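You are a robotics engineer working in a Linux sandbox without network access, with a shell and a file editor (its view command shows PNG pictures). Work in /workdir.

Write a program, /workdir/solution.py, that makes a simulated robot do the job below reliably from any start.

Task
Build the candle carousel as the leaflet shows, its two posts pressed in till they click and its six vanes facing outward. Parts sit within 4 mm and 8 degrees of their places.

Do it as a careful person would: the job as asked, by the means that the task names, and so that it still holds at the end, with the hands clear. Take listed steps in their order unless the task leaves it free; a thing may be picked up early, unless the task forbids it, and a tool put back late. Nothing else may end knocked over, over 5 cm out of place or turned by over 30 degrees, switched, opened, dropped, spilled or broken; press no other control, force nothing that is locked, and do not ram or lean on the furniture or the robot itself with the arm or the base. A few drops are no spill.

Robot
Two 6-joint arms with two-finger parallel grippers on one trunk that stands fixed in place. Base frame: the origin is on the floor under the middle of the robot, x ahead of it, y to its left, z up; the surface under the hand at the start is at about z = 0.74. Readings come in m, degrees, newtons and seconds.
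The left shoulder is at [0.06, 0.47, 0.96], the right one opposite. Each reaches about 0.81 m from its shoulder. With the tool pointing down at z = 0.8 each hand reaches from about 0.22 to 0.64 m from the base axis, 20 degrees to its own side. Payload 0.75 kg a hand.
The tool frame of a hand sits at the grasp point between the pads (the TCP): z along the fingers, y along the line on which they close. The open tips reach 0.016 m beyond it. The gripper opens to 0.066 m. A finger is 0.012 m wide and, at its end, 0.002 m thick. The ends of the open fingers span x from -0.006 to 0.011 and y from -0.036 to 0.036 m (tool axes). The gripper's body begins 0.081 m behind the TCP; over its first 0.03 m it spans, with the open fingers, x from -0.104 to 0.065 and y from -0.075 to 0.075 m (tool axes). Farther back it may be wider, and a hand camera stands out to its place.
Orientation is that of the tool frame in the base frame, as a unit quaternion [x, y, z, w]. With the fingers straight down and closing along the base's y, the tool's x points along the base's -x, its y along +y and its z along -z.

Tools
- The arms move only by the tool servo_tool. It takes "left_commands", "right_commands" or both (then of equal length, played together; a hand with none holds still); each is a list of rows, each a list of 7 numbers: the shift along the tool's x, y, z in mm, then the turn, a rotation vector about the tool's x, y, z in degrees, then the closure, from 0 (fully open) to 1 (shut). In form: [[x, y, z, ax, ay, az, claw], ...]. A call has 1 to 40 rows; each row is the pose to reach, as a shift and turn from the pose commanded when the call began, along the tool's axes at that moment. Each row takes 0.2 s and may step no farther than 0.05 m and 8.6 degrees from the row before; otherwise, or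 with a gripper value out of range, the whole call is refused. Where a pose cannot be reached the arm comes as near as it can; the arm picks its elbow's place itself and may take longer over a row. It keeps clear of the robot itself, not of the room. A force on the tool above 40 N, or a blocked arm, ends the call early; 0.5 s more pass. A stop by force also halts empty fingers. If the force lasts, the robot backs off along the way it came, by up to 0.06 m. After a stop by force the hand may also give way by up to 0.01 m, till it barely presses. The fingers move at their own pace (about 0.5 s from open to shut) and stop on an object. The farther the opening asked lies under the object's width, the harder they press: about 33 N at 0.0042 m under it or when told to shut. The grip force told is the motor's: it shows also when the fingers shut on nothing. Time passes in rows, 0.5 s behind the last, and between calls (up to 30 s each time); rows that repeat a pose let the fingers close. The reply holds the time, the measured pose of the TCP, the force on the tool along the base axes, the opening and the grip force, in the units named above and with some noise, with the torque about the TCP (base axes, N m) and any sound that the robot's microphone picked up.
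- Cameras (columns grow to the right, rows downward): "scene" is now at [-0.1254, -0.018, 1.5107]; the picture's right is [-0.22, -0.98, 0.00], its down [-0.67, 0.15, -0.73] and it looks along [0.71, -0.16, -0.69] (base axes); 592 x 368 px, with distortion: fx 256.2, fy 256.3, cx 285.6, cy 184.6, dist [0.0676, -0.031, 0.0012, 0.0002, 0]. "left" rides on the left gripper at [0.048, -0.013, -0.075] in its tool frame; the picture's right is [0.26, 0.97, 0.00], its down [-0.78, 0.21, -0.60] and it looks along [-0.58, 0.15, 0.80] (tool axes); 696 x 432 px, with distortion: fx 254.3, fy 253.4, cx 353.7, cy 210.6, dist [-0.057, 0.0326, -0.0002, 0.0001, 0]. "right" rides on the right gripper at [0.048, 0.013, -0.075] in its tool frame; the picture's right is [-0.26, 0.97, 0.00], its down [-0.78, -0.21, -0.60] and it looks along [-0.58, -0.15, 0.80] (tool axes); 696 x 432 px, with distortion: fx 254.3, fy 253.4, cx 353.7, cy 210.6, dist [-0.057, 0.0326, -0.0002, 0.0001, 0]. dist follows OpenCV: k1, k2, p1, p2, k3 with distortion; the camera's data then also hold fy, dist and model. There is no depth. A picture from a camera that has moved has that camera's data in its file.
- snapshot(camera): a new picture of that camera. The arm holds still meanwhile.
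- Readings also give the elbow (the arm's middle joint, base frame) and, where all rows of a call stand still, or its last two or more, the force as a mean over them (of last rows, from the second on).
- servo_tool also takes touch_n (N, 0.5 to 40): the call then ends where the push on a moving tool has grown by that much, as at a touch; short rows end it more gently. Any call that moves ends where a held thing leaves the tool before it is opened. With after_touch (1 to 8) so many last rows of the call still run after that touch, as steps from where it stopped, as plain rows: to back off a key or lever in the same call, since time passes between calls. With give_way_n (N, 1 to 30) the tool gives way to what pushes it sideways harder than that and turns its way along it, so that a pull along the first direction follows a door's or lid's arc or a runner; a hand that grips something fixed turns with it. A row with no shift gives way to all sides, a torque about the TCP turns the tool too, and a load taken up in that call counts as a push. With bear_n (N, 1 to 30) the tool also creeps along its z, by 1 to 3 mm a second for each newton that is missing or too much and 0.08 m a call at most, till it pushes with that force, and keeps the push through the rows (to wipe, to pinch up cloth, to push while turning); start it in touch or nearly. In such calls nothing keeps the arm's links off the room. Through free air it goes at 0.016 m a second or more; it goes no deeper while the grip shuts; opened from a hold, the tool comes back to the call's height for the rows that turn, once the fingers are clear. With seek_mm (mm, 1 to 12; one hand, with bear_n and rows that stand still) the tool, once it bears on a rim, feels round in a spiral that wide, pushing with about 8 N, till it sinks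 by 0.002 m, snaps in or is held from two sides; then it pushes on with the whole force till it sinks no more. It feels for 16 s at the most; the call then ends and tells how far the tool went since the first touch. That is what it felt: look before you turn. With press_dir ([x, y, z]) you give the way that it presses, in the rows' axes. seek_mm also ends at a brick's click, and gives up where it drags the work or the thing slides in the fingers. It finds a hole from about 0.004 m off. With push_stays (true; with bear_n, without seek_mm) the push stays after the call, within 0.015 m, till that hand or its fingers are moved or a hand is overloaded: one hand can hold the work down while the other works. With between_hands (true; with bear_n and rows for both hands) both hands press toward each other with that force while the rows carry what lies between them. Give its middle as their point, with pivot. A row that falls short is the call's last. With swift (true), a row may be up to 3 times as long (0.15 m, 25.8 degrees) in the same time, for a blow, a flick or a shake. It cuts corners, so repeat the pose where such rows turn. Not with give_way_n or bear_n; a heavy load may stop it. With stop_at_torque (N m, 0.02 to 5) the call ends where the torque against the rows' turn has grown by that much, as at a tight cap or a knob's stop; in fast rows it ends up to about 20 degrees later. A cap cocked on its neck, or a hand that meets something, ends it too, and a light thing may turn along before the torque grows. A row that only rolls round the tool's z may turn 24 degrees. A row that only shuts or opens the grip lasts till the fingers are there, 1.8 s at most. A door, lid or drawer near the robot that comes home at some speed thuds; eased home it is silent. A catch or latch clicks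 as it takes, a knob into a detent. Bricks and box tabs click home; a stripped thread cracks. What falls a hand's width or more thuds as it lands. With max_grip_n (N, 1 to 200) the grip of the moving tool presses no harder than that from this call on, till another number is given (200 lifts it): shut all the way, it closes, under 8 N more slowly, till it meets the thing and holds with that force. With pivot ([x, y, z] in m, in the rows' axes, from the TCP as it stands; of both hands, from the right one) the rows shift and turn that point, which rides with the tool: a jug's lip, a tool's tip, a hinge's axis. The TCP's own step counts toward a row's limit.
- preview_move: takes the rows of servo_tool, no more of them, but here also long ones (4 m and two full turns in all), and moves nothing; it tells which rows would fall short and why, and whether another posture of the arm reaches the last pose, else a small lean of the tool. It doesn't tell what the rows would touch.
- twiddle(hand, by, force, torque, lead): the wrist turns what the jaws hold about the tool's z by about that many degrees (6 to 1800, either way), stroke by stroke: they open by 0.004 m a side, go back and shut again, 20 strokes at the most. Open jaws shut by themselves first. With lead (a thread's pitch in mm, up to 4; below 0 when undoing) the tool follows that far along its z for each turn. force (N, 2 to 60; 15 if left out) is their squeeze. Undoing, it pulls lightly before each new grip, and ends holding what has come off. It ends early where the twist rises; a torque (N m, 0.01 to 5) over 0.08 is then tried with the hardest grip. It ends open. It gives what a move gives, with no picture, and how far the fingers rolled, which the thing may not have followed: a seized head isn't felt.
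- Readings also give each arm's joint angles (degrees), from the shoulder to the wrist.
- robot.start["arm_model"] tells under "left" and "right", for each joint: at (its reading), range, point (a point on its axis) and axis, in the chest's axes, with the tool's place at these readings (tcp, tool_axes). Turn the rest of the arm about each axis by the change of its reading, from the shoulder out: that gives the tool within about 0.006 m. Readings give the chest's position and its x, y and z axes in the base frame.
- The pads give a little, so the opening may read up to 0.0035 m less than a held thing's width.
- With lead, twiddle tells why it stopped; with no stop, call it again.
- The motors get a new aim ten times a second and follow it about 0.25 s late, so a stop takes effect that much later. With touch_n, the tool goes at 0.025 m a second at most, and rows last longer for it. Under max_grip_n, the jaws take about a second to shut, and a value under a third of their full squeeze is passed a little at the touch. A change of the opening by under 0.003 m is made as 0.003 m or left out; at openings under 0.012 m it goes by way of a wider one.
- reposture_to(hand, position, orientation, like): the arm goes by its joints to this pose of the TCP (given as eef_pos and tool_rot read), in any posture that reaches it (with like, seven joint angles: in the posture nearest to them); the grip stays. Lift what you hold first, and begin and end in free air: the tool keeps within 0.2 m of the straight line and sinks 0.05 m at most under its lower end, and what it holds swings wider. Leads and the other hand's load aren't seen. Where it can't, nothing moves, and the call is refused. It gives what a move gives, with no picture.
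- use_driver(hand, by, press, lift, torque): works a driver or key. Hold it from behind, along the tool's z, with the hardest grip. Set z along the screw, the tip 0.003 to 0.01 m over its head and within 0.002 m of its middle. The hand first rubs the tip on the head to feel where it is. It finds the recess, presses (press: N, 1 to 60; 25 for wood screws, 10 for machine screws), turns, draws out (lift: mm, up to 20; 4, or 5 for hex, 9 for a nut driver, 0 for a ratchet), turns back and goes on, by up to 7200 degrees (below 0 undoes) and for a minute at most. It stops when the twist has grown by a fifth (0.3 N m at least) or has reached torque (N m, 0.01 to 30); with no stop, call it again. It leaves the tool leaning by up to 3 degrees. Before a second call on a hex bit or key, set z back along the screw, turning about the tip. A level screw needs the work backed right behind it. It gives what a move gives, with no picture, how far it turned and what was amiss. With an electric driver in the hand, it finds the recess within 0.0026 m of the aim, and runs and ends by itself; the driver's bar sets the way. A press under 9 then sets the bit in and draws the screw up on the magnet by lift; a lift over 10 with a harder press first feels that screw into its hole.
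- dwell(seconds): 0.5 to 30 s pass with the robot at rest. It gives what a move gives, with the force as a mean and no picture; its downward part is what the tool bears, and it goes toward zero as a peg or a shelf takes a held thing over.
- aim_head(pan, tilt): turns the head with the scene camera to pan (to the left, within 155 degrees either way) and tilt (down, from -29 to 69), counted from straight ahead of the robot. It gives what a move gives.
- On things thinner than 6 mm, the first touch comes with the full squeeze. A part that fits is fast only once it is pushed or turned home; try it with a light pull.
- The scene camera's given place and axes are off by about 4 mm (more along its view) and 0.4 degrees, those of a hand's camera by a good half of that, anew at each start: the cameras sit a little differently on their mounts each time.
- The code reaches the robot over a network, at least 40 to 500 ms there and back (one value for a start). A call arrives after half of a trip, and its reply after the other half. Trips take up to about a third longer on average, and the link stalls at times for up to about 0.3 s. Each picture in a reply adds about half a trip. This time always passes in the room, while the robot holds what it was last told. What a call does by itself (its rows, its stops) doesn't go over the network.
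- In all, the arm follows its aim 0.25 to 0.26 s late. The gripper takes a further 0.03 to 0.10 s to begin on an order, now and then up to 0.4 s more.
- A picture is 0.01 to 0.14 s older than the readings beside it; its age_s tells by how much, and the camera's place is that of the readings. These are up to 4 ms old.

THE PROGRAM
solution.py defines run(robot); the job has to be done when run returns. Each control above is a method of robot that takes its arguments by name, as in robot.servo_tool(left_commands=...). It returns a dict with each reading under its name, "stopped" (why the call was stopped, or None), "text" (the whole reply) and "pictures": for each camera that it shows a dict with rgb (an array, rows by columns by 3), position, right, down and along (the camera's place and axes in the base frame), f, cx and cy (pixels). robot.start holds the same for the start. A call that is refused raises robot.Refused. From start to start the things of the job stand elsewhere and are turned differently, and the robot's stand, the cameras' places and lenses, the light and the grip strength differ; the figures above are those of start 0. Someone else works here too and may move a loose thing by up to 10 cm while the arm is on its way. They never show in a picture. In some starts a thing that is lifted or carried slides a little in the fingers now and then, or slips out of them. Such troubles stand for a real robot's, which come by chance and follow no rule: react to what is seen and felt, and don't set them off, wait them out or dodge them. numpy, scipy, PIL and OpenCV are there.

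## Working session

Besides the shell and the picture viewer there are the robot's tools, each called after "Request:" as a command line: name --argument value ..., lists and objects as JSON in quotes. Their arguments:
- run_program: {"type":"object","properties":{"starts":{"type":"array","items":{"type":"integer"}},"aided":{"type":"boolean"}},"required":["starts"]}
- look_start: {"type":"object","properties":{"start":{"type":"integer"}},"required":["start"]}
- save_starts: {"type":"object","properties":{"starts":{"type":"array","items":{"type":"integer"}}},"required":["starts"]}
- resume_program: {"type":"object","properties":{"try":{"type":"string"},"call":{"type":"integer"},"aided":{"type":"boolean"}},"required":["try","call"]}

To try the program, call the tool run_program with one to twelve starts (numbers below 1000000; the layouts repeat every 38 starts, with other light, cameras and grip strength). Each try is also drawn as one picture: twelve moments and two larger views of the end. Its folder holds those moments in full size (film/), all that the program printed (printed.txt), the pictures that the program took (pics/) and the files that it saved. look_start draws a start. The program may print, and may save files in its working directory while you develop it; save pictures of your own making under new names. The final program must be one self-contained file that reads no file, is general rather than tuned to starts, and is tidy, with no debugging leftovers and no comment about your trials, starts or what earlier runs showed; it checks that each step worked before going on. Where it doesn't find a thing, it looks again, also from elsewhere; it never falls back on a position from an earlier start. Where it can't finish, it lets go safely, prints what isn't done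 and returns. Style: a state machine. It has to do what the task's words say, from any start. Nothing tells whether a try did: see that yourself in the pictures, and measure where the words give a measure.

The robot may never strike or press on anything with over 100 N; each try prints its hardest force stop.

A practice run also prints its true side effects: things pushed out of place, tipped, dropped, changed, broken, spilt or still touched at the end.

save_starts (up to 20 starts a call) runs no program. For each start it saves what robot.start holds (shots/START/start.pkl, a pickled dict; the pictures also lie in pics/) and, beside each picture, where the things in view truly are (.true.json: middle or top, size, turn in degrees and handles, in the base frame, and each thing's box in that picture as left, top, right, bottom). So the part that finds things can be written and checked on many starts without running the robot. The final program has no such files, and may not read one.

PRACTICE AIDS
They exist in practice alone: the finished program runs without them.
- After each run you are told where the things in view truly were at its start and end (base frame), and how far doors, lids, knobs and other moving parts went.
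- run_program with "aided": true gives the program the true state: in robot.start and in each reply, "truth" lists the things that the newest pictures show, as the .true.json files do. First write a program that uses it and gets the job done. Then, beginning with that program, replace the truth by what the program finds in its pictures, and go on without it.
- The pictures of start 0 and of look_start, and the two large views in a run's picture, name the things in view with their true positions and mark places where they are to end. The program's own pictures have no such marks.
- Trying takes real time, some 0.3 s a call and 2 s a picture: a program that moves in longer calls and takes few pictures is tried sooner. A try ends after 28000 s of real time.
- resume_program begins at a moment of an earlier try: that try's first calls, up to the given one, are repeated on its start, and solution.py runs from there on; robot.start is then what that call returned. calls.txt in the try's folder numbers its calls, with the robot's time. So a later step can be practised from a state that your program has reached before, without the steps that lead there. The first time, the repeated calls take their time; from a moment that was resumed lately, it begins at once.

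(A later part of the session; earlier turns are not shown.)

```bash
cd /workdir && cat src/e_arm.py src/f_plan.py
```

```text
# ----------------------------------------------------------------------------- arms

SHOULDERS = {"left": np.array([0.06, 0.47, 0.96]), "right": np.array([0.06, -0.47, 0.96])}
UPPER, BEND, FORE, HAND = np.hypot(0.3, 0.05955), np.arctan2(0.05955, 0.3), 0.3, 0.1997
LIMITS = np.array([[-120, -95, 20, -160, 10, -168], [120, 66, 160, 160, 120, 168]]) * DEG
FULL_OPENING = 0.066
TIP = np.array([2.0, 0, 16]) * MM                               # the middle of the fingertips in the tool frame
STIFFNESS = np.array([140, 280, 400, 85, 130, 85])              # N m a radian
MASSES = (0.8, (0, 0, 0.18)), (0.75, (0, 0, 0.15)), (0.85, (-0.008, 0, -0.115))
SAG = np.array([0, 0.17, 0.1, 0.6, 0.45, 0.6]) * DEG            # for each N m of weight
FRICTION = np.array([0.13, 0.55, 0.38, 0.18, 0.22, 0.18]) * DEG
LOADED_FRICTION = np.array([0, 0.075, 0, 0, 0, 0]) * DEG
CALIBRATION = np.array([7 * MM] * 3 + [0.6 * DEG] * 3 + [3 * DEG] * 6 + [2 * MM] * 3 + [0.25 * DEG] * 3)
STEADINESS = np.diag([0.3 * MM] * 3 + [0.06 * DEG] * 3) ** 2


def links(q):
    """The poses of upper arm, forearm and tool, seen from the shoulder."""
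    q = np.moveaxis(q, -1, 0)
    upper, fore = euler("ZY", q[0], q[1] + BEND), euler("ZY", q[0], q[1] + q[2])
    hand = fore @ euler("ZYZ", *q[3:])
    elbow = upper[..., 2] * UPPER
    return pose(upper), pose(fore, elbow), pose(hand, elbow + fore[..., 2] * FORE + hand[..., 2] * HAND)


def joints_for(T):
    """The joint angles that give a tool pose seen from the shoulder; NaN where it is out of reach."""
    x, y, z = np.moveaxis(T[..., :3, 3] - T[..., :3, 2] * HAND, -1, 0)
    cos = (x * x + y * y + z * z - UPPER ** 2 - FORE ** 2) / (2 * UPPER * FORE)
    bend, swing = np.arccos(np.clip(cos, -1, 1)), np.arctan2(y, x)
    lean = np.arctan2(np.hypot(x, y), z) - np.arctan2(FORE * np.sin(bend), UPPER + FORE * np.cos(bend))
    M = np.swapaxes(euler("ZY", swing, lean + bend), -1, -2) @ T[..., :3, :3]
    q = np.stack([swing, lean - BEND, bend + BEND, np.arctan2(M[..., 1, 2], M[..., 0, 2]),
                  np.arccos(np.clip(M[..., 2, 2], -1, 1)), np.arctan2(M[..., 2, 1], -M[..., 2, 0])], -1)
    return np.where((cos > 1)[..., None], np.nan, q)


def jacobian(q):
    return gap(links(q + 1e-6 * np.eye(6))[2], links(q)[2]).T / 1e-6


def lead(q, slack):
    """How far the joints' aims lie beyond their angles, against the arm's weight and their friction."""
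    probes = np.asarray(q)[..., None, :] + np.vstack([np.zeros(6), 1e-6 * np.eye(6)])
    energy = 9.81 * sum(mass * apply(T, middle)[..., 2] for T, (mass, middle) in zip(links(probes), MASSES))
    burden = (energy[..., 1:] - energy[..., :1]) / 1e-6
    return SAG * burden + slack * (FRICTION + LOADED_FRICTION * np.abs(burden))


def hand_bodies(T, opening):
    fingers = [Body(shape, T @ pose(p=Y * side * opening / 2), halo=1 * MM) for shape, side in zip(FINGERS, (1, -1))]
    return fingers + [Body(PALM, T, halo=3 * MM)]


class Trouble(Exception):
    """A step went wrong in a way that a fresh look may mend."""


class Arm:
    """One arm: where it truly is, as its camera has taught, and how to move it against its friction."""

    def __init__(self, robot, side):
        self.robot, self.side = robot, side
        self.shoulder = pose(p=SHOULDERS[side])
        self.stand = self.shoulder.copy()
        self.errors = np.zeros(18)  # of the stand, the joints' zeros and the camera's mount
        self.doubt = np.diag(CALIBRATION ** 2)
        self.sightings = []
        self.slack = np.zeros(6)    # from -1 to 1: which way each joint's friction is taken up
        self.rest = np.array([-15 * np.sign(SHOULDERS[side][1]), -25, 100, 0, 85, 0]) * DEG
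        self.claw = 0.0
        self.clicks = 0
        self.held = None
        self.other = None
        self.venture = None         # the tool pose that the hand is working toward
        self.mishaps = []           # those that came to nothing in the step at hand
        self.read(robot.start)
        self.aim = self.q + lead(self.q, 0)
        self.mount = inv(self.reading) @ camera_pose(robot.start["pictures"][side])

    def read(self, reply):
        self.reply = reply
        self.reading = pose(Rotation.from_quat(reply[self.side + "_tool_rot"]).as_matrix(), reply[self.side + "_eef_pos"])
        self.q = joints_for(inv(self.shoulder) @ self.reading)
        self.opening = reply[self.side + "_grip_width"]

    def servo(self, rows, **options):
        reply = self.robot.servo_tool(**{self.side + "_commands": rows}, **options)
        self.read(reply)
        self.other.read(reply)
        self.clicks += "snap" in reply["text"]
        if reply["stopped"]:
            self.slack, self.aim = np.zeros(6), self.q
        return not reply["stopped"]

    def links(self, q=None, errors=None):
        errors = self.errors if errors is None else errors
        stand = nudged(self.stand, errors[..., :6])
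        return [stand @ T for T in links((self.q if q is None else q) + errors[..., 6:12])]

    def tool(self, q=None):
        return self.links(q)[2]

    def lens(self, errors=None):
        """The camera's pose in the tool frame."""
        return nudged(self.mount, (self.errors if errors is None else errors)[..., 12:])

    def solve(self, T):
        """Joint readings for tool poses in the world; NaN where the joints' ranges forbid them."""
        q = joints_for(inv(nudged(self.stand, self.errors[:6])) @ T) - self.errors[6:12]
        return np.where(np.all((q > LIMITS[0]) & (q < LIMITS[1]), -1, keepdims=True), q, np.nan)

    def bodies(self):
        upper, fore, tool = self.links()
        return hand_bodies(tool, self.opening) + [Body(UPPER_ARM, upper, halo=5 * MM), Body(FOREARM, fore, halo=5 * MM)]

    def camera(self, q):
        """The camera's pose at joint readings q, and how it changes with each of the errors."""
        errors = self.errors + np.vstack([np.zeros(18), 1e-6 * np.eye(18)])
        T = self.links(np.asarray(q)[..., None, :], errors)[2] @ self.lens(errors)
        return T[..., 0, :, :], np.swapaxes(gap(T[..., 1:, :, :], T[..., :1, :, :]), -1, -2) / 1e-6

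    def vagueness(self):
        """How far the tool may lie from where it is thought to be."""
        J = self.camera(self.q)[1][:3]
        return np.sqrt(np.linalg.eigvalsh(J @ self.doubt @ J.T)[-1])

    def learn(self, q, T, spread):
        """Fits the errors anew, with one more sighting of the camera's true pose."""
        self.sightings.append((q, T, np.linalg.inv(spread + STEADINESS)))
        q, T, weight = map(np.array, zip(*self.sightings))
        for _ in range(3):
            expected, J = self.camera(q)
            miss = gap(T, expected)
            trust = 1 / (1 + np.einsum("ni,nij,nj->n", miss, weight, miss) / 30 * (len(q) > 5))
            JW = np.swapaxes(J, 1, 2) @ weight * trust[:, None, None]
            self.doubt = np.linalg.inv((JW @ J).sum(0) + np.diag(CALIBRATION ** -2))
            self.errors = self.errors + self.doubt @ (np.einsum("nij,nj->i", JW, miss) - self.errors / CALIBRATION ** 2)

    def send(self, goals):
        """Moves the joints' aims through the given ones, a row each where the rows' limits allow."""
        aims = [self.aim]
        for goal in goals:
            for n in itertools.count(1):
                steps = np.linspace(aims[-1], goal, n + 1)
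                T = links(steps)[2]
                step = gap(T[1:], T[:-1])
                if norm(step[:, :3]).max() < 0.049 and norm(step[:, 3:]).max() < 8.4 * DEG:
                    break
            aims += list(steps[1:])
        T = links(np.array(aims))[2]
        for first in range(0, len(T) - 1, 40):
            rows = inv(T[first]) @ T[first + 1:first + 41]
            rows = np.c_[rows[:, :3, 3] / MM, turn_of(rows[:, :3, :3]) / DEG, np.full(len(rows), self.claw)]
            self.aim = aims[first + len(rows)]
            if not self.servo(rows.tolist()):
                raise Trouble(f"the {self.side} arm was stopped: {self.reply['stopped']}")

    def follow(self, path, speed=1.0):
        """Moves through joint readings, taking up each joint's friction the way it is to go."""
        path = np.vstack([self.q, path])
        fine = np.vstack([np.linspace(a, b, 8, endpoint=False) for a, b in zip(path, path[1:])] + [path[-1]])
        T = links(fine)[2]
        step = gap(T[1:], T[:-1])
        length = np.r_[0, np.cumsum(np.maximum(norm(step[:, :3]) / 0.044, norm(step[:, 3:]) / (7.6 * DEG)) + 1e-9)]
        pace = np.ones(int(np.ceil(length[-1] / speed)))
        pace = np.r_[0.5, pace, 0.5, 0.2] if len(pace) > 1 and speed > 0.2 else pace
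        marks = np.r_[0, np.cumsum(pace)] / pace.sum() * length[-1]
        rows = np.stack([np.interp(marks, length, column) for column in fine.T], 1)
        slack = [self.slack]
        for change in np.diff(rows, axis=0):
            slack.append(slack[-1] + np.clip(np.abs(change) / (0.06 * DEG), 0, 1) * (np.sign(change) - slack[-1]))
        self.slack = slack[-1]
        self.send(rows + lead(rows, np.array([slack[1]] + slack[1:])))
        idle = lead(self.q, 0)
        moved = ((self.q - path[0]) * self.slack > 0.2 * DEG) & (np.abs(self.slack) > 0.7)
        felt = np.clip((self.aim - self.q - idle) / (lead(self.q, 1) - idle), -1, 1)
        self.slack = np.where(moved, np.sign(self.slack), felt)
        self.aim = self.q + lead(self.q, self.slack)

    def postures(self, *poses):
        """The joint readings along straight lines through tool poses."""
        way, poses = [], (self.tool(), *poses)
        for start, end in zip(poses, poses[1:]):
            step = gap(end, start)
            n = 1 + int(max(norm(step[:3]) / 0.012, norm(step[3:]) / (3 * DEG)))
            way += list(nudged(start, np.outer(np.arange(1, n + 1) / n, step)))
        path = self.solve(np.array(way))
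        if not np.abs(np.diff(np.vstack([self.q, path]), axis=0)).max() < 60 * DEG:
            raise Trouble(f"the {self.side} arm is at the end of its reach")
        return path

    def line(self, *poses, speed=0.25):
        self.follow(self.postures(*poses), speed)

    def peck(self, T, lift, touching):
        """Rises above a tool pose and comes down on it, each time with the joints' friction set alike.

        Where it ends beside its way, or short of it without `touching`, the aims are taken to be off by that.
        """
        top, bottom = self.postures(shifted(T, lift))[-1], self.postures(T)[-1]
        slack = np.where(bottom > top, 1, -1)
        run_up = top - slack * np.maximum(0.2 * DEG - np.abs(bottom - top) / 2, 0)
        way = np.linspace(top, bottom, 5)[[0, 0, 1, 2, 3, 4]]
        self.send([run_up + lead(top, -slack)] * 2 + list(way + lead(way, slack)))
        short = (self.tool() - T)[:3, 3] @ lift / (lift @ lift)
        if touching:
            self.aim = self.aim + 0.4 * (self.q - bottom - min(short, 0.5) * (short > 0) * (top - bottom))
        else:
            self.aim = self.aim + 0.65 * (self.q - bottom)
        self.relax()

    def sink(self, shift, force=np.zeros(3)):
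        """Moves on slowly from where the tool is, with a push behind it."""
        start, end = self.q, self.postures(shifted(self.tool(), shift))[-1]
        slack = np.clip((end - start) / (0.02 * DEG * norm(shift) / MM), -1, 1)
        way = np.linspace(start, end, 2 + int(norm(shift) / (2.5 * MM)))
        self.send(way + lead(way, slack) + self.torques(force) / STIFFNESS)
        self.relax()

    def torques(self, force):
        """What the joints have to give for the fingertips to push with a force in the world."""
        force, q = self.stand[:3, :3].T @ force, self.q + self.errors[6:12]
        return jacobian(q).T @ np.r_[force, np.cross(links(q)[2][:3, :3] @ TIP, force)]

    def bear(self, force):
        """Changes the aims, by what the motors tell of their effort, so that they push with a force."""
        felt = self.reply.get(self.side + "_mean force", self.reply[self.side + "_contact_force"])
        given = -jacobian(self.q).T @ np.r_[felt, self.reply[self.side + "_wrist_torque"]]
        aim = self.aim + 0.8 * (self.torques(force) - given) / STIFFNESS
        self.slack = np.zeros(6)
        self.send([(self.aim + aim) / 2] + [aim] * 4)

    def relax(self):
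        """Gives up any push, so that the arm neither creeps nor springs; a joint that moves tells of a wrong aim."""
        self.slack = np.zeros(6)
        for _ in range(2):
            before, idle = self.q, self.q + lead(self.q, 0)
            if np.abs(idle - self.aim).max() > 0.12 * DEG:
                self.send(np.linspace(self.aim, idle, 3)[1:])
            moved = np.abs(self.q - before) > 0.35 * DEG
            self.aim = np.where(moved, self.q + lead(self.q, 0.7 * np.sign(self.q - before)), self.aim)
            if not moved.any():
                break

    def grip(self, opening, force=200):
        self.claw = float(np.clip(1 - opening / FULL_OPENING, 0, 1))
        self.servo([[0.0] * 6 + [self.claw]] * 2, max_grip_n=force)
# ----------------------------------------------------------------------------- grasps and room to move

BACK_OFF = 0.04
PLAY = 0.011  # how much wider than a thing the fingers open
SWAY = 0.025  # how far a slender thing may lean in its hole
TURNS = pose(turn(Z, np.arange(24) * 15 * DEG))
SYMMETRY = dict(tealight=TURNS, post=TURNS, rotor=TURNS, tree=TURNS, hub=TURNS, bridge=TURNS[::12], vane=TURNS[:1])
Grasp = collections.namedtuple("Grasp", "T width cost firm")


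def pinches(point, width, tilts, depths, R=np.eye(3), cost=0.0, firm=True, sides=(0,)):
    """Tool poses that close along R's y on a point, leaning from R's -z, with the tips `depths` mm past it."""
    for tilt, depth, side in itertools.product(tilts, depths, sides):
        axes = R @ turn(Y, tilt * DEG) @ turn(Z, side * DEG) @ DOWN
        T = pose(axes, np.array(point) * MM - axes @ (TIP - Z * depth * MM))
        yield Grasp(T, width * MM, cost + 0.15 * (max(depths) - depth) + 0.3 * abs(tilt) / 90, firm)


def grasps_of(kind):
    slight, steep, any_way = np.arange(-50, 51, 10), np.arange(-60, 61, 15), np.arange(-180, 180, 20)
    across, both = turn(Z, 90 * DEG), (0, 180)
    if kind == "tealight":
        found = [*pinches((0, 0, 10), 38, slight, (1, 3)),
                 *pinches((0, 0, 6), 38, 180 + slight, (2,), firm=False)]
    elif kind == "post":
        found = [g for z in (35, 60, 85, 105) for g in pinches((0, 0, z), 16, any_way, (6,))]
    elif kind == "rotor":
        found = [g for z in (50, 85) for g in pinches((0, 0, z), 14, any_way, (6,))]
    elif kind == "tree":
        found = [g for z, width, cost in ((13, 22.5, 0.2), (25, 18, 0), (37, 13, 0.2))
                 for g in pinches((0, 0, z), width, np.arange(-170, 180, 10), (5,), cost=cost)]
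    elif kind == "bridge":
        found = [g for y in (-50, -25, 0, 25, 50)
                 for g in pinches((0, y, 4.4), 24, steep, (2,), across, abs(y) / 50, sides=both)]
    elif kind == "hub":
        found = [*pinches((0, 0, 24), 19.2, np.arange(-70, 71, 10), (5,)),
                 *pinches((34, 0, 7.6), 15.2, (60, 90, 120), (4,), turn(X, 90 * DEG), 1.0, False, both)]
    else:
        found = [*pinches((0, 0, 28), 11.7, slight, (5,), sides=both),
                 *pinches((0, 0, 24), 11.7, any_way[np.abs(any_way) > 50], (4,), cost=0.5, firm=False, sides=both)]
        for tilt, y, z in ((-80, 1.5, 35), (-70, 0.7, 33.7), (-60, 0, 32.3), (-50, -1, 30.7), (-40, -2, 29.4), (-30, 1, 30),
                           (-20, 0, 30), (-10, -2.5, 29.5), (0, -4.5, 29.5), (15, -5.7, 30), (35, -5.7, 31.5)):
            found += pinches((0, y, z), 11.7, (tilt,), (0,), across, 0.4 + abs(tilt + 30) / 60, sides=both)
        for R in (np.eye(3), across):
            found += pinches((0, 0, 7), 6.8, any_way[np.abs(any_way) > 70], (3,), R, 0.5, False, both)
        for x in (32, 50):
            found += pinches((x, 0, BLADE_HEIGHT), 2, any_way, (3,), BLADE @ turn(X, 90 * DEG), 0.5, False, both)
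    found = Grasp(*map(np.array, zip(*found)))
    fits = hand_room(found.T, found.width + PLAY, [Body(SHAPES[kind], np.eye(4))], 2 * MM) > 0.5 * MM
    return Grasp(*(values[fits] for values in found))


def clearance(shape, T, obstacles, far):
    """For each pose of a shape, how far it stays from the obstacles, up to `far`.

    A slender thing could pass between the skin points of the robot's coarse shapes, so its spine is tried as well.
    """
    least = np.full(len(T), far)
    for body in obstacles:
        local = inv(body.T) @ T
        near = np.flatnonzero(body.shape.distance(apply(local, shape.middle), shape.radius + far) < shape.radius + far)
        for some in np.array_split(near, 1 + len(near) // 100) if len(near) else ():
            distance = body.shape.distance(apply(local[some], shape.skin).reshape(-1, 3), far)
            least[some] = np.minimum(least[some], distance.reshape(len(some), -1).min(1))
            if shape.step > 5 and len(body.shape.spine):
                radius, height = body.shape.spine.T
                distance = shape.distance(apply(inv(local[some]), np.outer(height, Z)).reshape(-1, 3), far + 0.015)
                least[some] = np.minimum(least[some], (distance.reshape(len(some), -1) - radius - SWAY * height).min(1))
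    return least


def hand_room(T, opening, obstacles, far):
    apart = np.multiply.outer(opening * np.ones(len(T)) / 2, Y)
    room = clearance(PALM, T, obstacles, far + 5 * MM) - 5 * MM
    for shape, side in zip(FINGERS, (1, -1)):
        on = room > 0
        room[on] = np.minimum(room[on], clearance(shape, T[on] @ pose(p=side * apart[on]), obstacles, far))
    return room


GRASPS = {kind: grasps_of(kind) for kind in COUNTS}


def arm_room(arm, q, opening, obstacles, far, load=None):
    """How far the arm, and a part that it holds, stay from the obstacles at each posture."""
    upper, fore, tool = arm.links(q)
    room = hand_room(tool, opening, obstacles, far)
    for shape, T in [(FOREARM, fore), (UPPER_ARM, upper)] + ([(load.shape, tool @ load.grasp)] if load else []):
        on = room > 0
        room[on] = np.minimum(room[on], clearance(shape, T[on], obstacles, far))
    return room


def strain(q):
    """How awkward postures are: stretched, with the wrist straight or twisted, or near a joint's end."""
    q = q / DEG
    cost = (np.maximum(56 - q[..., 2], 0) / 11) ** 2 + (np.maximum(32 - q[..., 4], 0) / 12) ** 2
    cost += (q[..., 3] / 90) ** 2 + (q[..., 5] / 200) ** 2 + (np.maximum(np.abs(q[..., 5]) - 145, 0) / 15) ** 2
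    return np.nan_to_num(cost + (np.maximum(q[..., 4] - 105, 0) / 10) ** 2, nan=np.inf)


def backed(T, by=BACK_OFF):
    return T @ pose(p=-Z * by)


def reaching(arm, places, grasps, rise, obstacles, care=1):
    """The cost of each grasp (rows) on a part at each place (columns); `care` weighs awkward postures.

    The hand has to get there open, straight along its fingers, and to move the part by `rise`.
    """
    T = places[None] @ grasps.T[:, None]
    q = arm.solve(np.stack([T, backed(T, BACK_OFF / 2), backed(T), shifted(T, rise)], 2))
    cost = care * (strain(q).max(2) + 0.5 * strain(q[:, :, 0]))
    for mishap in arm.mishaps:
        cost += 2.5 * np.exp(-np.sum(((T - mishap) / [0.5, 0.5, 0.5, 0.02]) ** 2, (2, 3)))
    cost[~(np.abs(q - q[:, :, :1]).max((2, 3)) < 50 * DEG)] = np.inf
    opening = np.broadcast_to(grasps.width[:, None] + PLAY, cost.shape)
    for stage, least in enumerate((0.6 * MM, 2 * MM, 5 * MM, 2 * MM)):
        on = np.isfinite(cost)
        room = arm_room(arm, q[:, :, stage][on], opening[on], obstacles, least + 4 * MM)
        cost[on] += np.where(room > least, ((least + 4 * MM - room) / (4 * MM)) ** 2, np.inf)
    return cost


@functools.cache
def pairings(kind):
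    """The cost of one hand with each grasp meeting the other with each grasp, at each of the part's like turns."""
    grasps, spins = GRASPS[kind], SYMMETRY[kind][::3] if len(SYMMETRY[kind]) > 2 else SYMMETRY[kind]
    cost = np.full((len(grasps.T), len(grasps.T), len(spins)), np.inf)
    if kind != "tealight":
        for i, (T, width) in enumerate(zip(grasps.T, grasps.width)):
            cost[i] = meeting(T, width, spins[None] @ grasps.T[:, None], grasps.width[:, None])
    return cost, spins


def meeting(T, width, others, widths):
    """The cost of a hand at T meeting a second one at each of the other poses, on the same part."""
    apart = angle(others[..., :3, 2], T[:3, 2]) / DEG
    cost = np.where(apart > 65, (np.maximum(110 - apart, 0) / 45) ** 2, np.inf)
    openings = np.broadcast_to(widths + PLAY, cost.shape)
    for first, second in ((T, others), (T, backed(others, 0.02)), (backed(T, 0.02), others)):
        on = np.isfinite(cost)
        room = hand_room(second[on], openings[on], hand_bodies(first, width + PLAY), 12 * MM)
        cost[on] += np.where(room > 4 * MM, ((12 * MM - room) / (8 * MM)) ** 2, np.inf)
    return cost


def route(arm, goal, obstacles, margin, chance):
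    """Joint postures that lead the arm clear of the obstacles to a goal, or None."""
    levers = np.array([0.6, 0.6, 0.45, 0.2, 0.2, 0.12])
    ends = np.array([arm.q, goal])
    at_ends, places = arm_room(arm, ends, arm.opening, obstacles, margin, arm.held), arm.tool(ends)[:, :3, 3]

    def clear(a, b):
        q = np.linspace(a, b, 2 + int(np.abs(b - a) @ levers / 0.014))[1:]
        from_ends = norm(arm.tool(q)[:, None, :3, 3] - places)
        needed = np.minimum((np.minimum(at_ends, 0.8 * at_ends) - 1 * MM + margin * from_ends / 0.15).min(1), 0.9 * margin)
        return all(np.all(arm_room(arm, q[k::4], arm.opening, obstacles, margin, arm.held) > needed[k::4])
                   for k in range(min(4, len(q))))

    def shortened(path):
        if len(path) < 3:
            return path[1:]
        k = next(k for k in range(len(path) - 1, 0, -1) if k == 1 or clear(path[0], path[k]))
        return [path[k]] + shortened(path[k:])

    if clear(*ends):
        return [goal]
    trees = [[[q]] for q in ends]  # the ways that lead out from either end
    for attempt in range(300):
        own, other = trees[attempt % 2], trees[1 - attempt % 2]
        way = own[chance.integers(len(own))]
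        if chance.random() < 0.5:
            T = backed(arm.tool(way[-1]), chance.uniform(0, 0.06))
            q = arm.solve(shifted(T, chance.normal(size=3) * 0.015 + Z * chance.uniform(0, 0.08)))
        else:
            lift = chance.uniform(0, 30) * np.array([0, -1, 0.4, 0, 0.3, 0])
            q = np.clip(way[-1] + (lift + chance.normal(size=6) * min(attempt / 4, 15)) * DEG, *LIMITS)
        if np.isfinite(q).all() and clear(way[-1], q):
            own.append(way + [q])
            for meet in (other[0], other[-1], max(other, key=lambda way: arm.tool(way[-1])[2, 3]))[:len(other)]:
                if clear(q, meet[-1]):
                    path = own[-1] + meet[::-1]
                    return shortened(path[::-1] if attempt % 2 else path)
    return None


def facing(point, distances, elevations, rolls=(0, 45, -45, 90, -90, 180)):
    """Tool poses from which the hand's camera sees a point beyond the fingertips."""
    ways = itertools.product(np.arange(0, 360, 20), elevations, rolls, distances)
    azimuth, elevation, roll, distance = np.array(list(ways), float).T
    R = euler("ZYZ", azimuth * DEG, (elevation - 90) * DEG, roll * DEG) @ DOWN
    return pose(R, point - (R @ np.c_[0.02 + 0 * distance, 0 * distance, distance][..., None])[..., 0])
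```

```bash
cd /workdir && cat src/g_shop.py
```

```text
# ----------------------------------------------------------------------------- the workshop

class Part(Body):
    def __init__(self, kind, T):
        super().__init__(SHAPES[kind], T)
        self.kind = kind
        self.grasp = None   # its pose in the frame of the tool that holds it
        self.width = None   # where it is held
        self.seat = None    # where it has been built in
        self.parent = None  # the part that it rides on, at the pose `local`
        self.local = None
        self.clicked = False
        self.failures = 0   # of threading it in with the present grasp, or of pressing it home


class Workshop:
    """The robot and what it knows of the bench."""

    def __init__(self, robot):
        self.robot = robot
        self.arms = [Arm(robot, side) for side in SHOULDERS]
        self.arms[0].other, self.arms[1].other = self.arms[::-1]
        self.kit, self.room = Body(KIT, np.eye(4)), Body(ROOM, np.eye(4))  # the kit holds the base till that may shift
        self.deck, self.base = Body(DECK, np.eye(4)), Part("base", np.eye(4))
        self.parts = []
        self.lost = []     # parts that are to be looked for, as they were last seen
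        self.chance = np.random.default_rng(0)
        self.setbacks = 0  # in the step at hand; they make the choices vary
        self.unknown = [Body(HAZE, np.eye(4))]

    def carry(self):
        for arm in self.arms:
            if arm.held:
                arm.held.T = arm.tool() @ arm.held.grasp
        for part in sorted((part for part in self.parts if part.parent), key=lambda part: part.seat.number):
            part.T = part.parent.T @ part.local

    def things(self, *without):
        self.carry()
        return [self.kit, self.room, self.deck] + [part for part in (self.base, *self.parts) if part not in without]

    def obstacles(self, arm, *without):
        return self.things(arm.held, *without) + self.unknown + arm.other.bodies()

    def screen(self, view, doubt=0.0):
        """Tells a view where the robot stands in it; `doubt` widens the other arm's share."""
        for arm in self.arms:
            for body in arm.bodies():
                own = view.arm is arm
                if not own or body.shape in FINGERS:
                    body.halo += 0 if own else doubt
                    view.screens.append(body)
        view.screens.append(self.deck)

    def find_kit(self):
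        """Finds the mat with the base in the head's picture and makes that the world frame."""
        view = View(self.robot.snapshot(camera="scene")["pictures"]["scene"], hold=holding(4, 0.4))
        eye, start = view.T, pose(p=(0.48, 0, MAT_HEIGHT))
        kit = Body(KIT, start)
        view.free &= ~view.covered([body for arm in self.arms for body in arm.bodies()], 6)
        x, y, spin = grid((0.15, 0.01), (0.3, 0.01), (18 * DEG, 3 * DEG)).T
        cameras = start @ inv(pose(turn(Z, spin), start[:3, 3] + np.c_[x, y, 0 * x])) @ eye
        found = eye @ inv(view.best_camera(kit, cameras, 3)) @ start
        kit = Body(KIT, found, holding((20, 20, 2), (0.1, 0.1, 5)))
        fit([view], [kit], reaches=(6, 4, 3, 2, 2, 2))
        if agreement([view], kit)[0] < 0.45:
            return False
        self.deck.T = inv(kit.T)
        for arm in self.arms:
            arm.stand = self.deck.T @ arm.shoulder
        return True

    def shoot(self, arm):
        """A picture of a hand's camera, placed by the kit in it, which also teaches the arm its errors."""
        picture = self.robot.snapshot(camera=arm.side)["pictures"][arm.side]
        arm.q = joints_for(inv(arm.shoulder) @ camera_pose(picture) @ inv(arm.mount))
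        expected, J = arm.camera(arm.q)
        spread = np.sqrt(np.diag(J @ arm.doubt @ J.T))
        lost = spread[3:].max() > 0.4 * DEG
        view = View(picture, expected, holding(3 + 2 * spread[:3] / MM, 0.6 + 2 * spread[3:] / DEG), arm)
        self.screen(view, 4 * arm.other.vagueness())
        if lost:
            fingers, view.screens = view.screens, []
            view.free &= ~view.covered(fingers, 10)
            for slack, span, step in ((4, min(3 * spread[3:].max() / DEG, 9), 1), (2, 1, 0.5)):
                swing = turn(grid((span, step), (span, step), (span, 2 * step)) * DEG)
                view.T = view.best_camera(self.kit, view.T @ pose(swing), slack)
        known = [part for part in self.things() if isinstance(part, Part)]
        fit([view], [self.kit], known, (12, 10, 8, 6, 4, 3, 2, 2) if lost else (4, 3, 2, 2))
        share, count = agreement([view], self.kit, known)
        view.hold = None
        if share > 0.6 and count > 100:
            arm.learn(arm.q, view.T, view.spread)
            expected = arm.camera(arm.q)[0]
            view.T = nudged(expected, STEADINESS @ np.linalg.solve(STEADINESS + view.spread, gap(view.T, expected)))
        else:
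            view.T = expected
        view.screens = []
        self.screen(view, 4 * arm.other.vagueness())
        return view

    def travel(self, arm, q):
        obstacles, margins = self.obstacles(arm), (0.015, 0.006) if np.isfinite(q).all() else ()
        path = next(filter(None, (route(arm, q, obstacles, margin, self.chance) for margin in margins)), None)
        if path is None:
            raise Trouble(f"the {arm.side} arm finds no way")
        arm.follow(path, 0.7 if arm.held else 1.0)
        if norm(arm.tool()[:3, 3] - arm.tool(q)[:3, 3]) > 0.025:
            raise Trouble(f"the {arm.side} arm fell short")

    def park(self, arm):
        if np.abs(arm.q - arm.rest).max() > 10 * DEG:
            self.travel(arm, arm.rest)

    def whim(self, cost):
        return cost + 0.4 * min(self.setbacks, 4) * self.chance.random(np.shape(cost))

    def in_sight(self, arm, q, points):
        """For each posture, which points would lie in the picture of the hand's camera, and not behind its fingers."""
        blank = View(self.robot.start["pictures"][arm.side], arm.lens())
        blank.free &= ~blank.covered(hand_bodies(np.eye(4), arm.opening)[:2], 15)
        uv, depth = blank.project(points, arm.tool(q) @ arm.lens())
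        return blank.at(blank.free, uv, False) & (depth > 0.05)

    def vantage(self, arm, marks, unlike, more=()):
        """The posture from which the arm's camera sees some points well and crosswise to another, or None."""
        point = marks.mean(0)
        T = facing(point, (0.05, 0.08, 0.12, 0.18, 0.25), (5, 20, 35, 50))
        q = arm.solve(T)
        q, eye = (values[np.isfinite(q).all(1)] for values in (q, apply(T, arm.lens()[:3, 3])))
        cost = 0.4 * strain(q) + 8 * norm(eye - point) + 0.1 * norm(q - arm.q)
        cost = self.whim(cost + 2 * (unit(eye - point) @ unit(unlike - point)) ** 2)
        few, obstacles = np.argsort(cost)[:1000], self.obstacles(arm) + list(more)
        few = few[arm_room(arm, q[few], arm.opening, obstacles, 0.03, arm.held) > 0.025][:150]
        best, least = None, np.inf
        for i, hidden in zip(few, ~self.in_sight(arm, q[few], marks) if len(few) else ()):
            if cost[i] + 6 * hidden.mean() < least:
                for body in obstacles:
                    if body is not arm.other.held:
                        hidden |= body.shape.hides(apply(inv(body.T), marks), apply(inv(body.T), eye[i]), body.halo)
                if cost[i] + 6 * hidden.mean() < least:
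                    best, least = q[i], cost[i] + 6 * hidden.mean()
        return best

    def tour(self, arm, spots, distances, count, views):
        """Adds up to `count` pictures that show the spots best from where the views so far do not."""
        points = self.chance.permutation(spots)[:30]
        T = np.vstack([facing(point, distances, (50, 70, 85))[k % 3::3] for k, point in enumerate(points)])
        q = arm.solve(T)
        q = q[strain(q) < 1.5]
        q = q[::1 + len(q) // 1200]
        margin = 0.025 + min(2 * arm.vagueness(), 0.035)
        q = q[arm_room(arm, q, arm.opening, self.obstacles(arm), margin + 0.01, arm.held) > margin]
        rays = apply(arm.tool(q), arm.lens()[:3, 3])[:, None] - spots
        gain = self.in_sight(arm, q, spots) / (1 + (norm(rays) / 0.4) ** 4)
        counted = 0
        for _ in range(count if len(q) else 0):
            for view in views[counted:]:
                ray = view.T[:3, 3] - spots
                shown = view.at(view.free, view.project(spots)[0], False) & view.shows(spots, self.parts)
                alike = np.maximum(np.sum(unit(rays) * unit(ray), -1), 0) ** 6
                gain = gain * (1 - shown / (1 + (norm(ray) / 0.5) ** 4) * (0.5 + 0.45 * alike))
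            counted = len(views)
            worth = gain.sum(1) / (1 + 0.3 * strain(q) + 0.1 * norm(q - arm.q))
            self.travel(arm, q[np.argmax(worth)])
            views.append(self.shoot(arm))
            gain[np.argmax(worth)] = 0

    def judge(self, kind, T, views, doubt):
        """Fits a part, guessed within `doubt` mm, to the pictures; gives it with its merit."""
        part, bodies = Part(kind, T), [body for body in self.things() if body is not self.room]
        seeing = [views[i] for i in witnesses(views, apply(T, part.shape.middle + Z * 0.012), self.parts, 6)]
        if not seeing or clearance(part.shape, T[None], self.parts, 1 * MM)[0] < -5 * MM:
            return 0, part
        part.hold = holding(doubt, 8, lever=T[:3, :3] @ part.shape.middle)
        fit(seeing, [part], bodies, (5, 4, 3, 2, 2))
        part.hold = None
        merit, count = verdict(part, seeing, bodies)
        support = clearance(part.shape, part.T[None], self.things(), 0.02)[0]
        return merit * count / (count + 6) - 0.03 * max(support / MM - 1.5, 0), part

    def has_room(self, part):
        """Whether a part that seems to be found is neither one already known nor lies within one."""
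        cores = apply(part.T, np.array(COLOURS[part.kind][1]) * MM)
        shared = (np.mean(other.shape.distance(apply(inv(other.T), cores), 0.01) < 1 * MM) for other in self.parts)
        return max(shared, default=0) < 0.5 and clearance(part.shape, part.T[None], self.parts, MM)[0] > -2.5 * MM

    def search(self, kind, views, spots, likely=()):
        """Finds the missing parts of a kind: at some likely poses or in the racks, and else near some spots."""
        def wanted():
            return COUNTS[kind] - sum(part.kind == kind for part in self.parts)

        def admit(poses, doubt):
            for merit, part in sorted((self.judge(kind, T, views, doubt) for T in poses), key=lambda pair: -pair[0]):
                if merit > 0.5 and wanted() and self.has_room(part):
                    self.parts.append(part)

        if wanted():
            racked = [pose(turn(Z, spin * DEG), np.array(at) * MM) for *at, spin in RACKED.get(kind, ())]
            admit([*likely, *racked], (3, 3, 0.5))
        if wanted():
            shelves = [self.kit, self.base, *(part for part in self.parts if part.seat)]
            guessed = guesses(kind, views, spots, [self.kit, self.base, *self.parts], shelves)
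            admit(distinct(kind, guessed, 8 + 6 * wanted()), 4)
        return not wanted()

    def refit(self, parts, views, holds, reaches=(6, 4, 3, 2, 2)):
        """Fits known parts to new pictures, and gives the merit of each."""
        bodies = [self.kit, self.deck, self.base, *self.parts]
        for part, hold in zip(parts, holds):
            part.prior, part.hold = part.T.copy(), hold
        fit(views, parts, bodies, reaches, [rider for part in parts for rider in self.riders(part) if rider.kind not in PERIODS])
        for part in parts:
            part.hold = None
            if part.parent:
                part.local = inv(part.parent.T) @ part.T
            for arm in self.arms:
                if arm.held is part:
                    part.grasp = inv(arm.tool()) @ part.T
        self.carry()
        return [verdict(part, views, bodies) for part in parts]

    def riders(self, parent):
        return [part for part in self.parts if part.parent is parent]

    def survey(self, views, watched=()):
        """Follows the base, which may have slid or been moved, and some built parts, which may have leaned or spun."""
        self.base.T = pose(turn(Z, yaw_of(self.base.T)), self.base.T[:3, 3] * [1, 1, 0])
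        hold = holding((1.5, 1.5, 0.3), (0.1, 0.1, 1.2))
        merit, count = self.refit([self.base], views, [hold], (8, 6, 4, 3, 2, 2))[0]
        self.base_merit = round(merit, 2), int(count)
        if merit < 0.35 and count > 80:
            near, evidence = self.base.T, [Evidence(view, "base", [self.kit], 3) for view in views[:6]]
            T = shifted(near, grid((0.11, 0.004), (0.11, 0.004), (0, 1)))
            T = T[np.argmax(sum(each.score(T)[:, 0] for each in evidence))] @ pose(turn(Z, np.arange(-60, 61, 2) * DEG))
            self.base.T = T[np.argmax(sum(each.marks(T) for each in evidence))]
            better, count = self.refit([self.base], views, [hold / 4], (10, 8, 6, 4, 3, 2, 2))[0]
            note("  base sought", merit, better, count, gap(self.base.T, near) / U)
            self.base.T = self.base.T if better > 0.6 and count > 80 else near
            self.carry()
        for part in watched:
            shift = (1.5, 1.5, 1) if part.kind == "hub" else (0.5, 0.5, 1)
            if part.kind in PERIODS:
                self.find_spin(part, views)
            spin = 4 if part.kind in PERIODS else 0.01
            self.refit([part], views, [holding(shift, (2.5, 2.5, spin), part.T[:3, :3])], (8, 6, 4, 3, 2, 2))

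    def find_spin(self, parent, views):
        """Sees how the rotor or the hub is turned, by its holes and by what rides on it."""
        spins = np.arange(-28, 29, 2)
        score = -0.002 * np.abs(spins)
        T = parent.T @ pose(turn(Z, spins * DEG))
        riders = self.riders(parent)
        for view in views:
            score = score + Evidence(view, parent.kind, (), 2).marks(T) / len(views)
            evidence = Evidence(view, riders[0].kind, (), 3) if riders else None
            for rider in riders:
                score = score + evidence.score(T @ rider.local)[:, 0] / len(views)
        parent.local = parent.local @ pose(turn(Z, spins[np.argmax(score)] * DEG))
        self.carry()

    def feel(self, arm, views):
        """Finds how a held part lies in the fingers, between which it may have slid and swung."""
        self.carry()
        part, tool = arm.held, arm.tool()
        pinch = apply(tool, TIP - Z * 0.004)

        def settled(T):
            part.grasp = inv(tool) @ T
            hold = holding((1.5, 0.5, 1.5), (1.5, 4, 1.5), tool[:3, :3], pinch - T[:3, 3])
            return self.refit([part], views, [hold], (8, 6, 4, 3, 2, 2))[0][0], part.T

        start = part.T
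        merit, T = settled(start)
        if merit < 0.6:
            x, z, swing = grid((0.015, 0.003), (0.015, 0.003), (60 * DEG, 4 * DEG)).T
            tip = pose(p=TIP - Z * 0.004)
            tries = tool @ tip @ pose(turn(Y, swing), np.c_[x, 0 * x, z]) @ inv(tool @ tip) @ start
            score = sum(Evidence(view, part.kind, (), 3).score(tries)[:, 0] for view in views)
            for k in np.argsort(-score)[:24:4]:
                better, there = settled(tries[k])
                if better > merit + 0.08:
                    merit, T = better, there
        part.grasp = inv(tool) @ T
        self.carry()
        return merit
```

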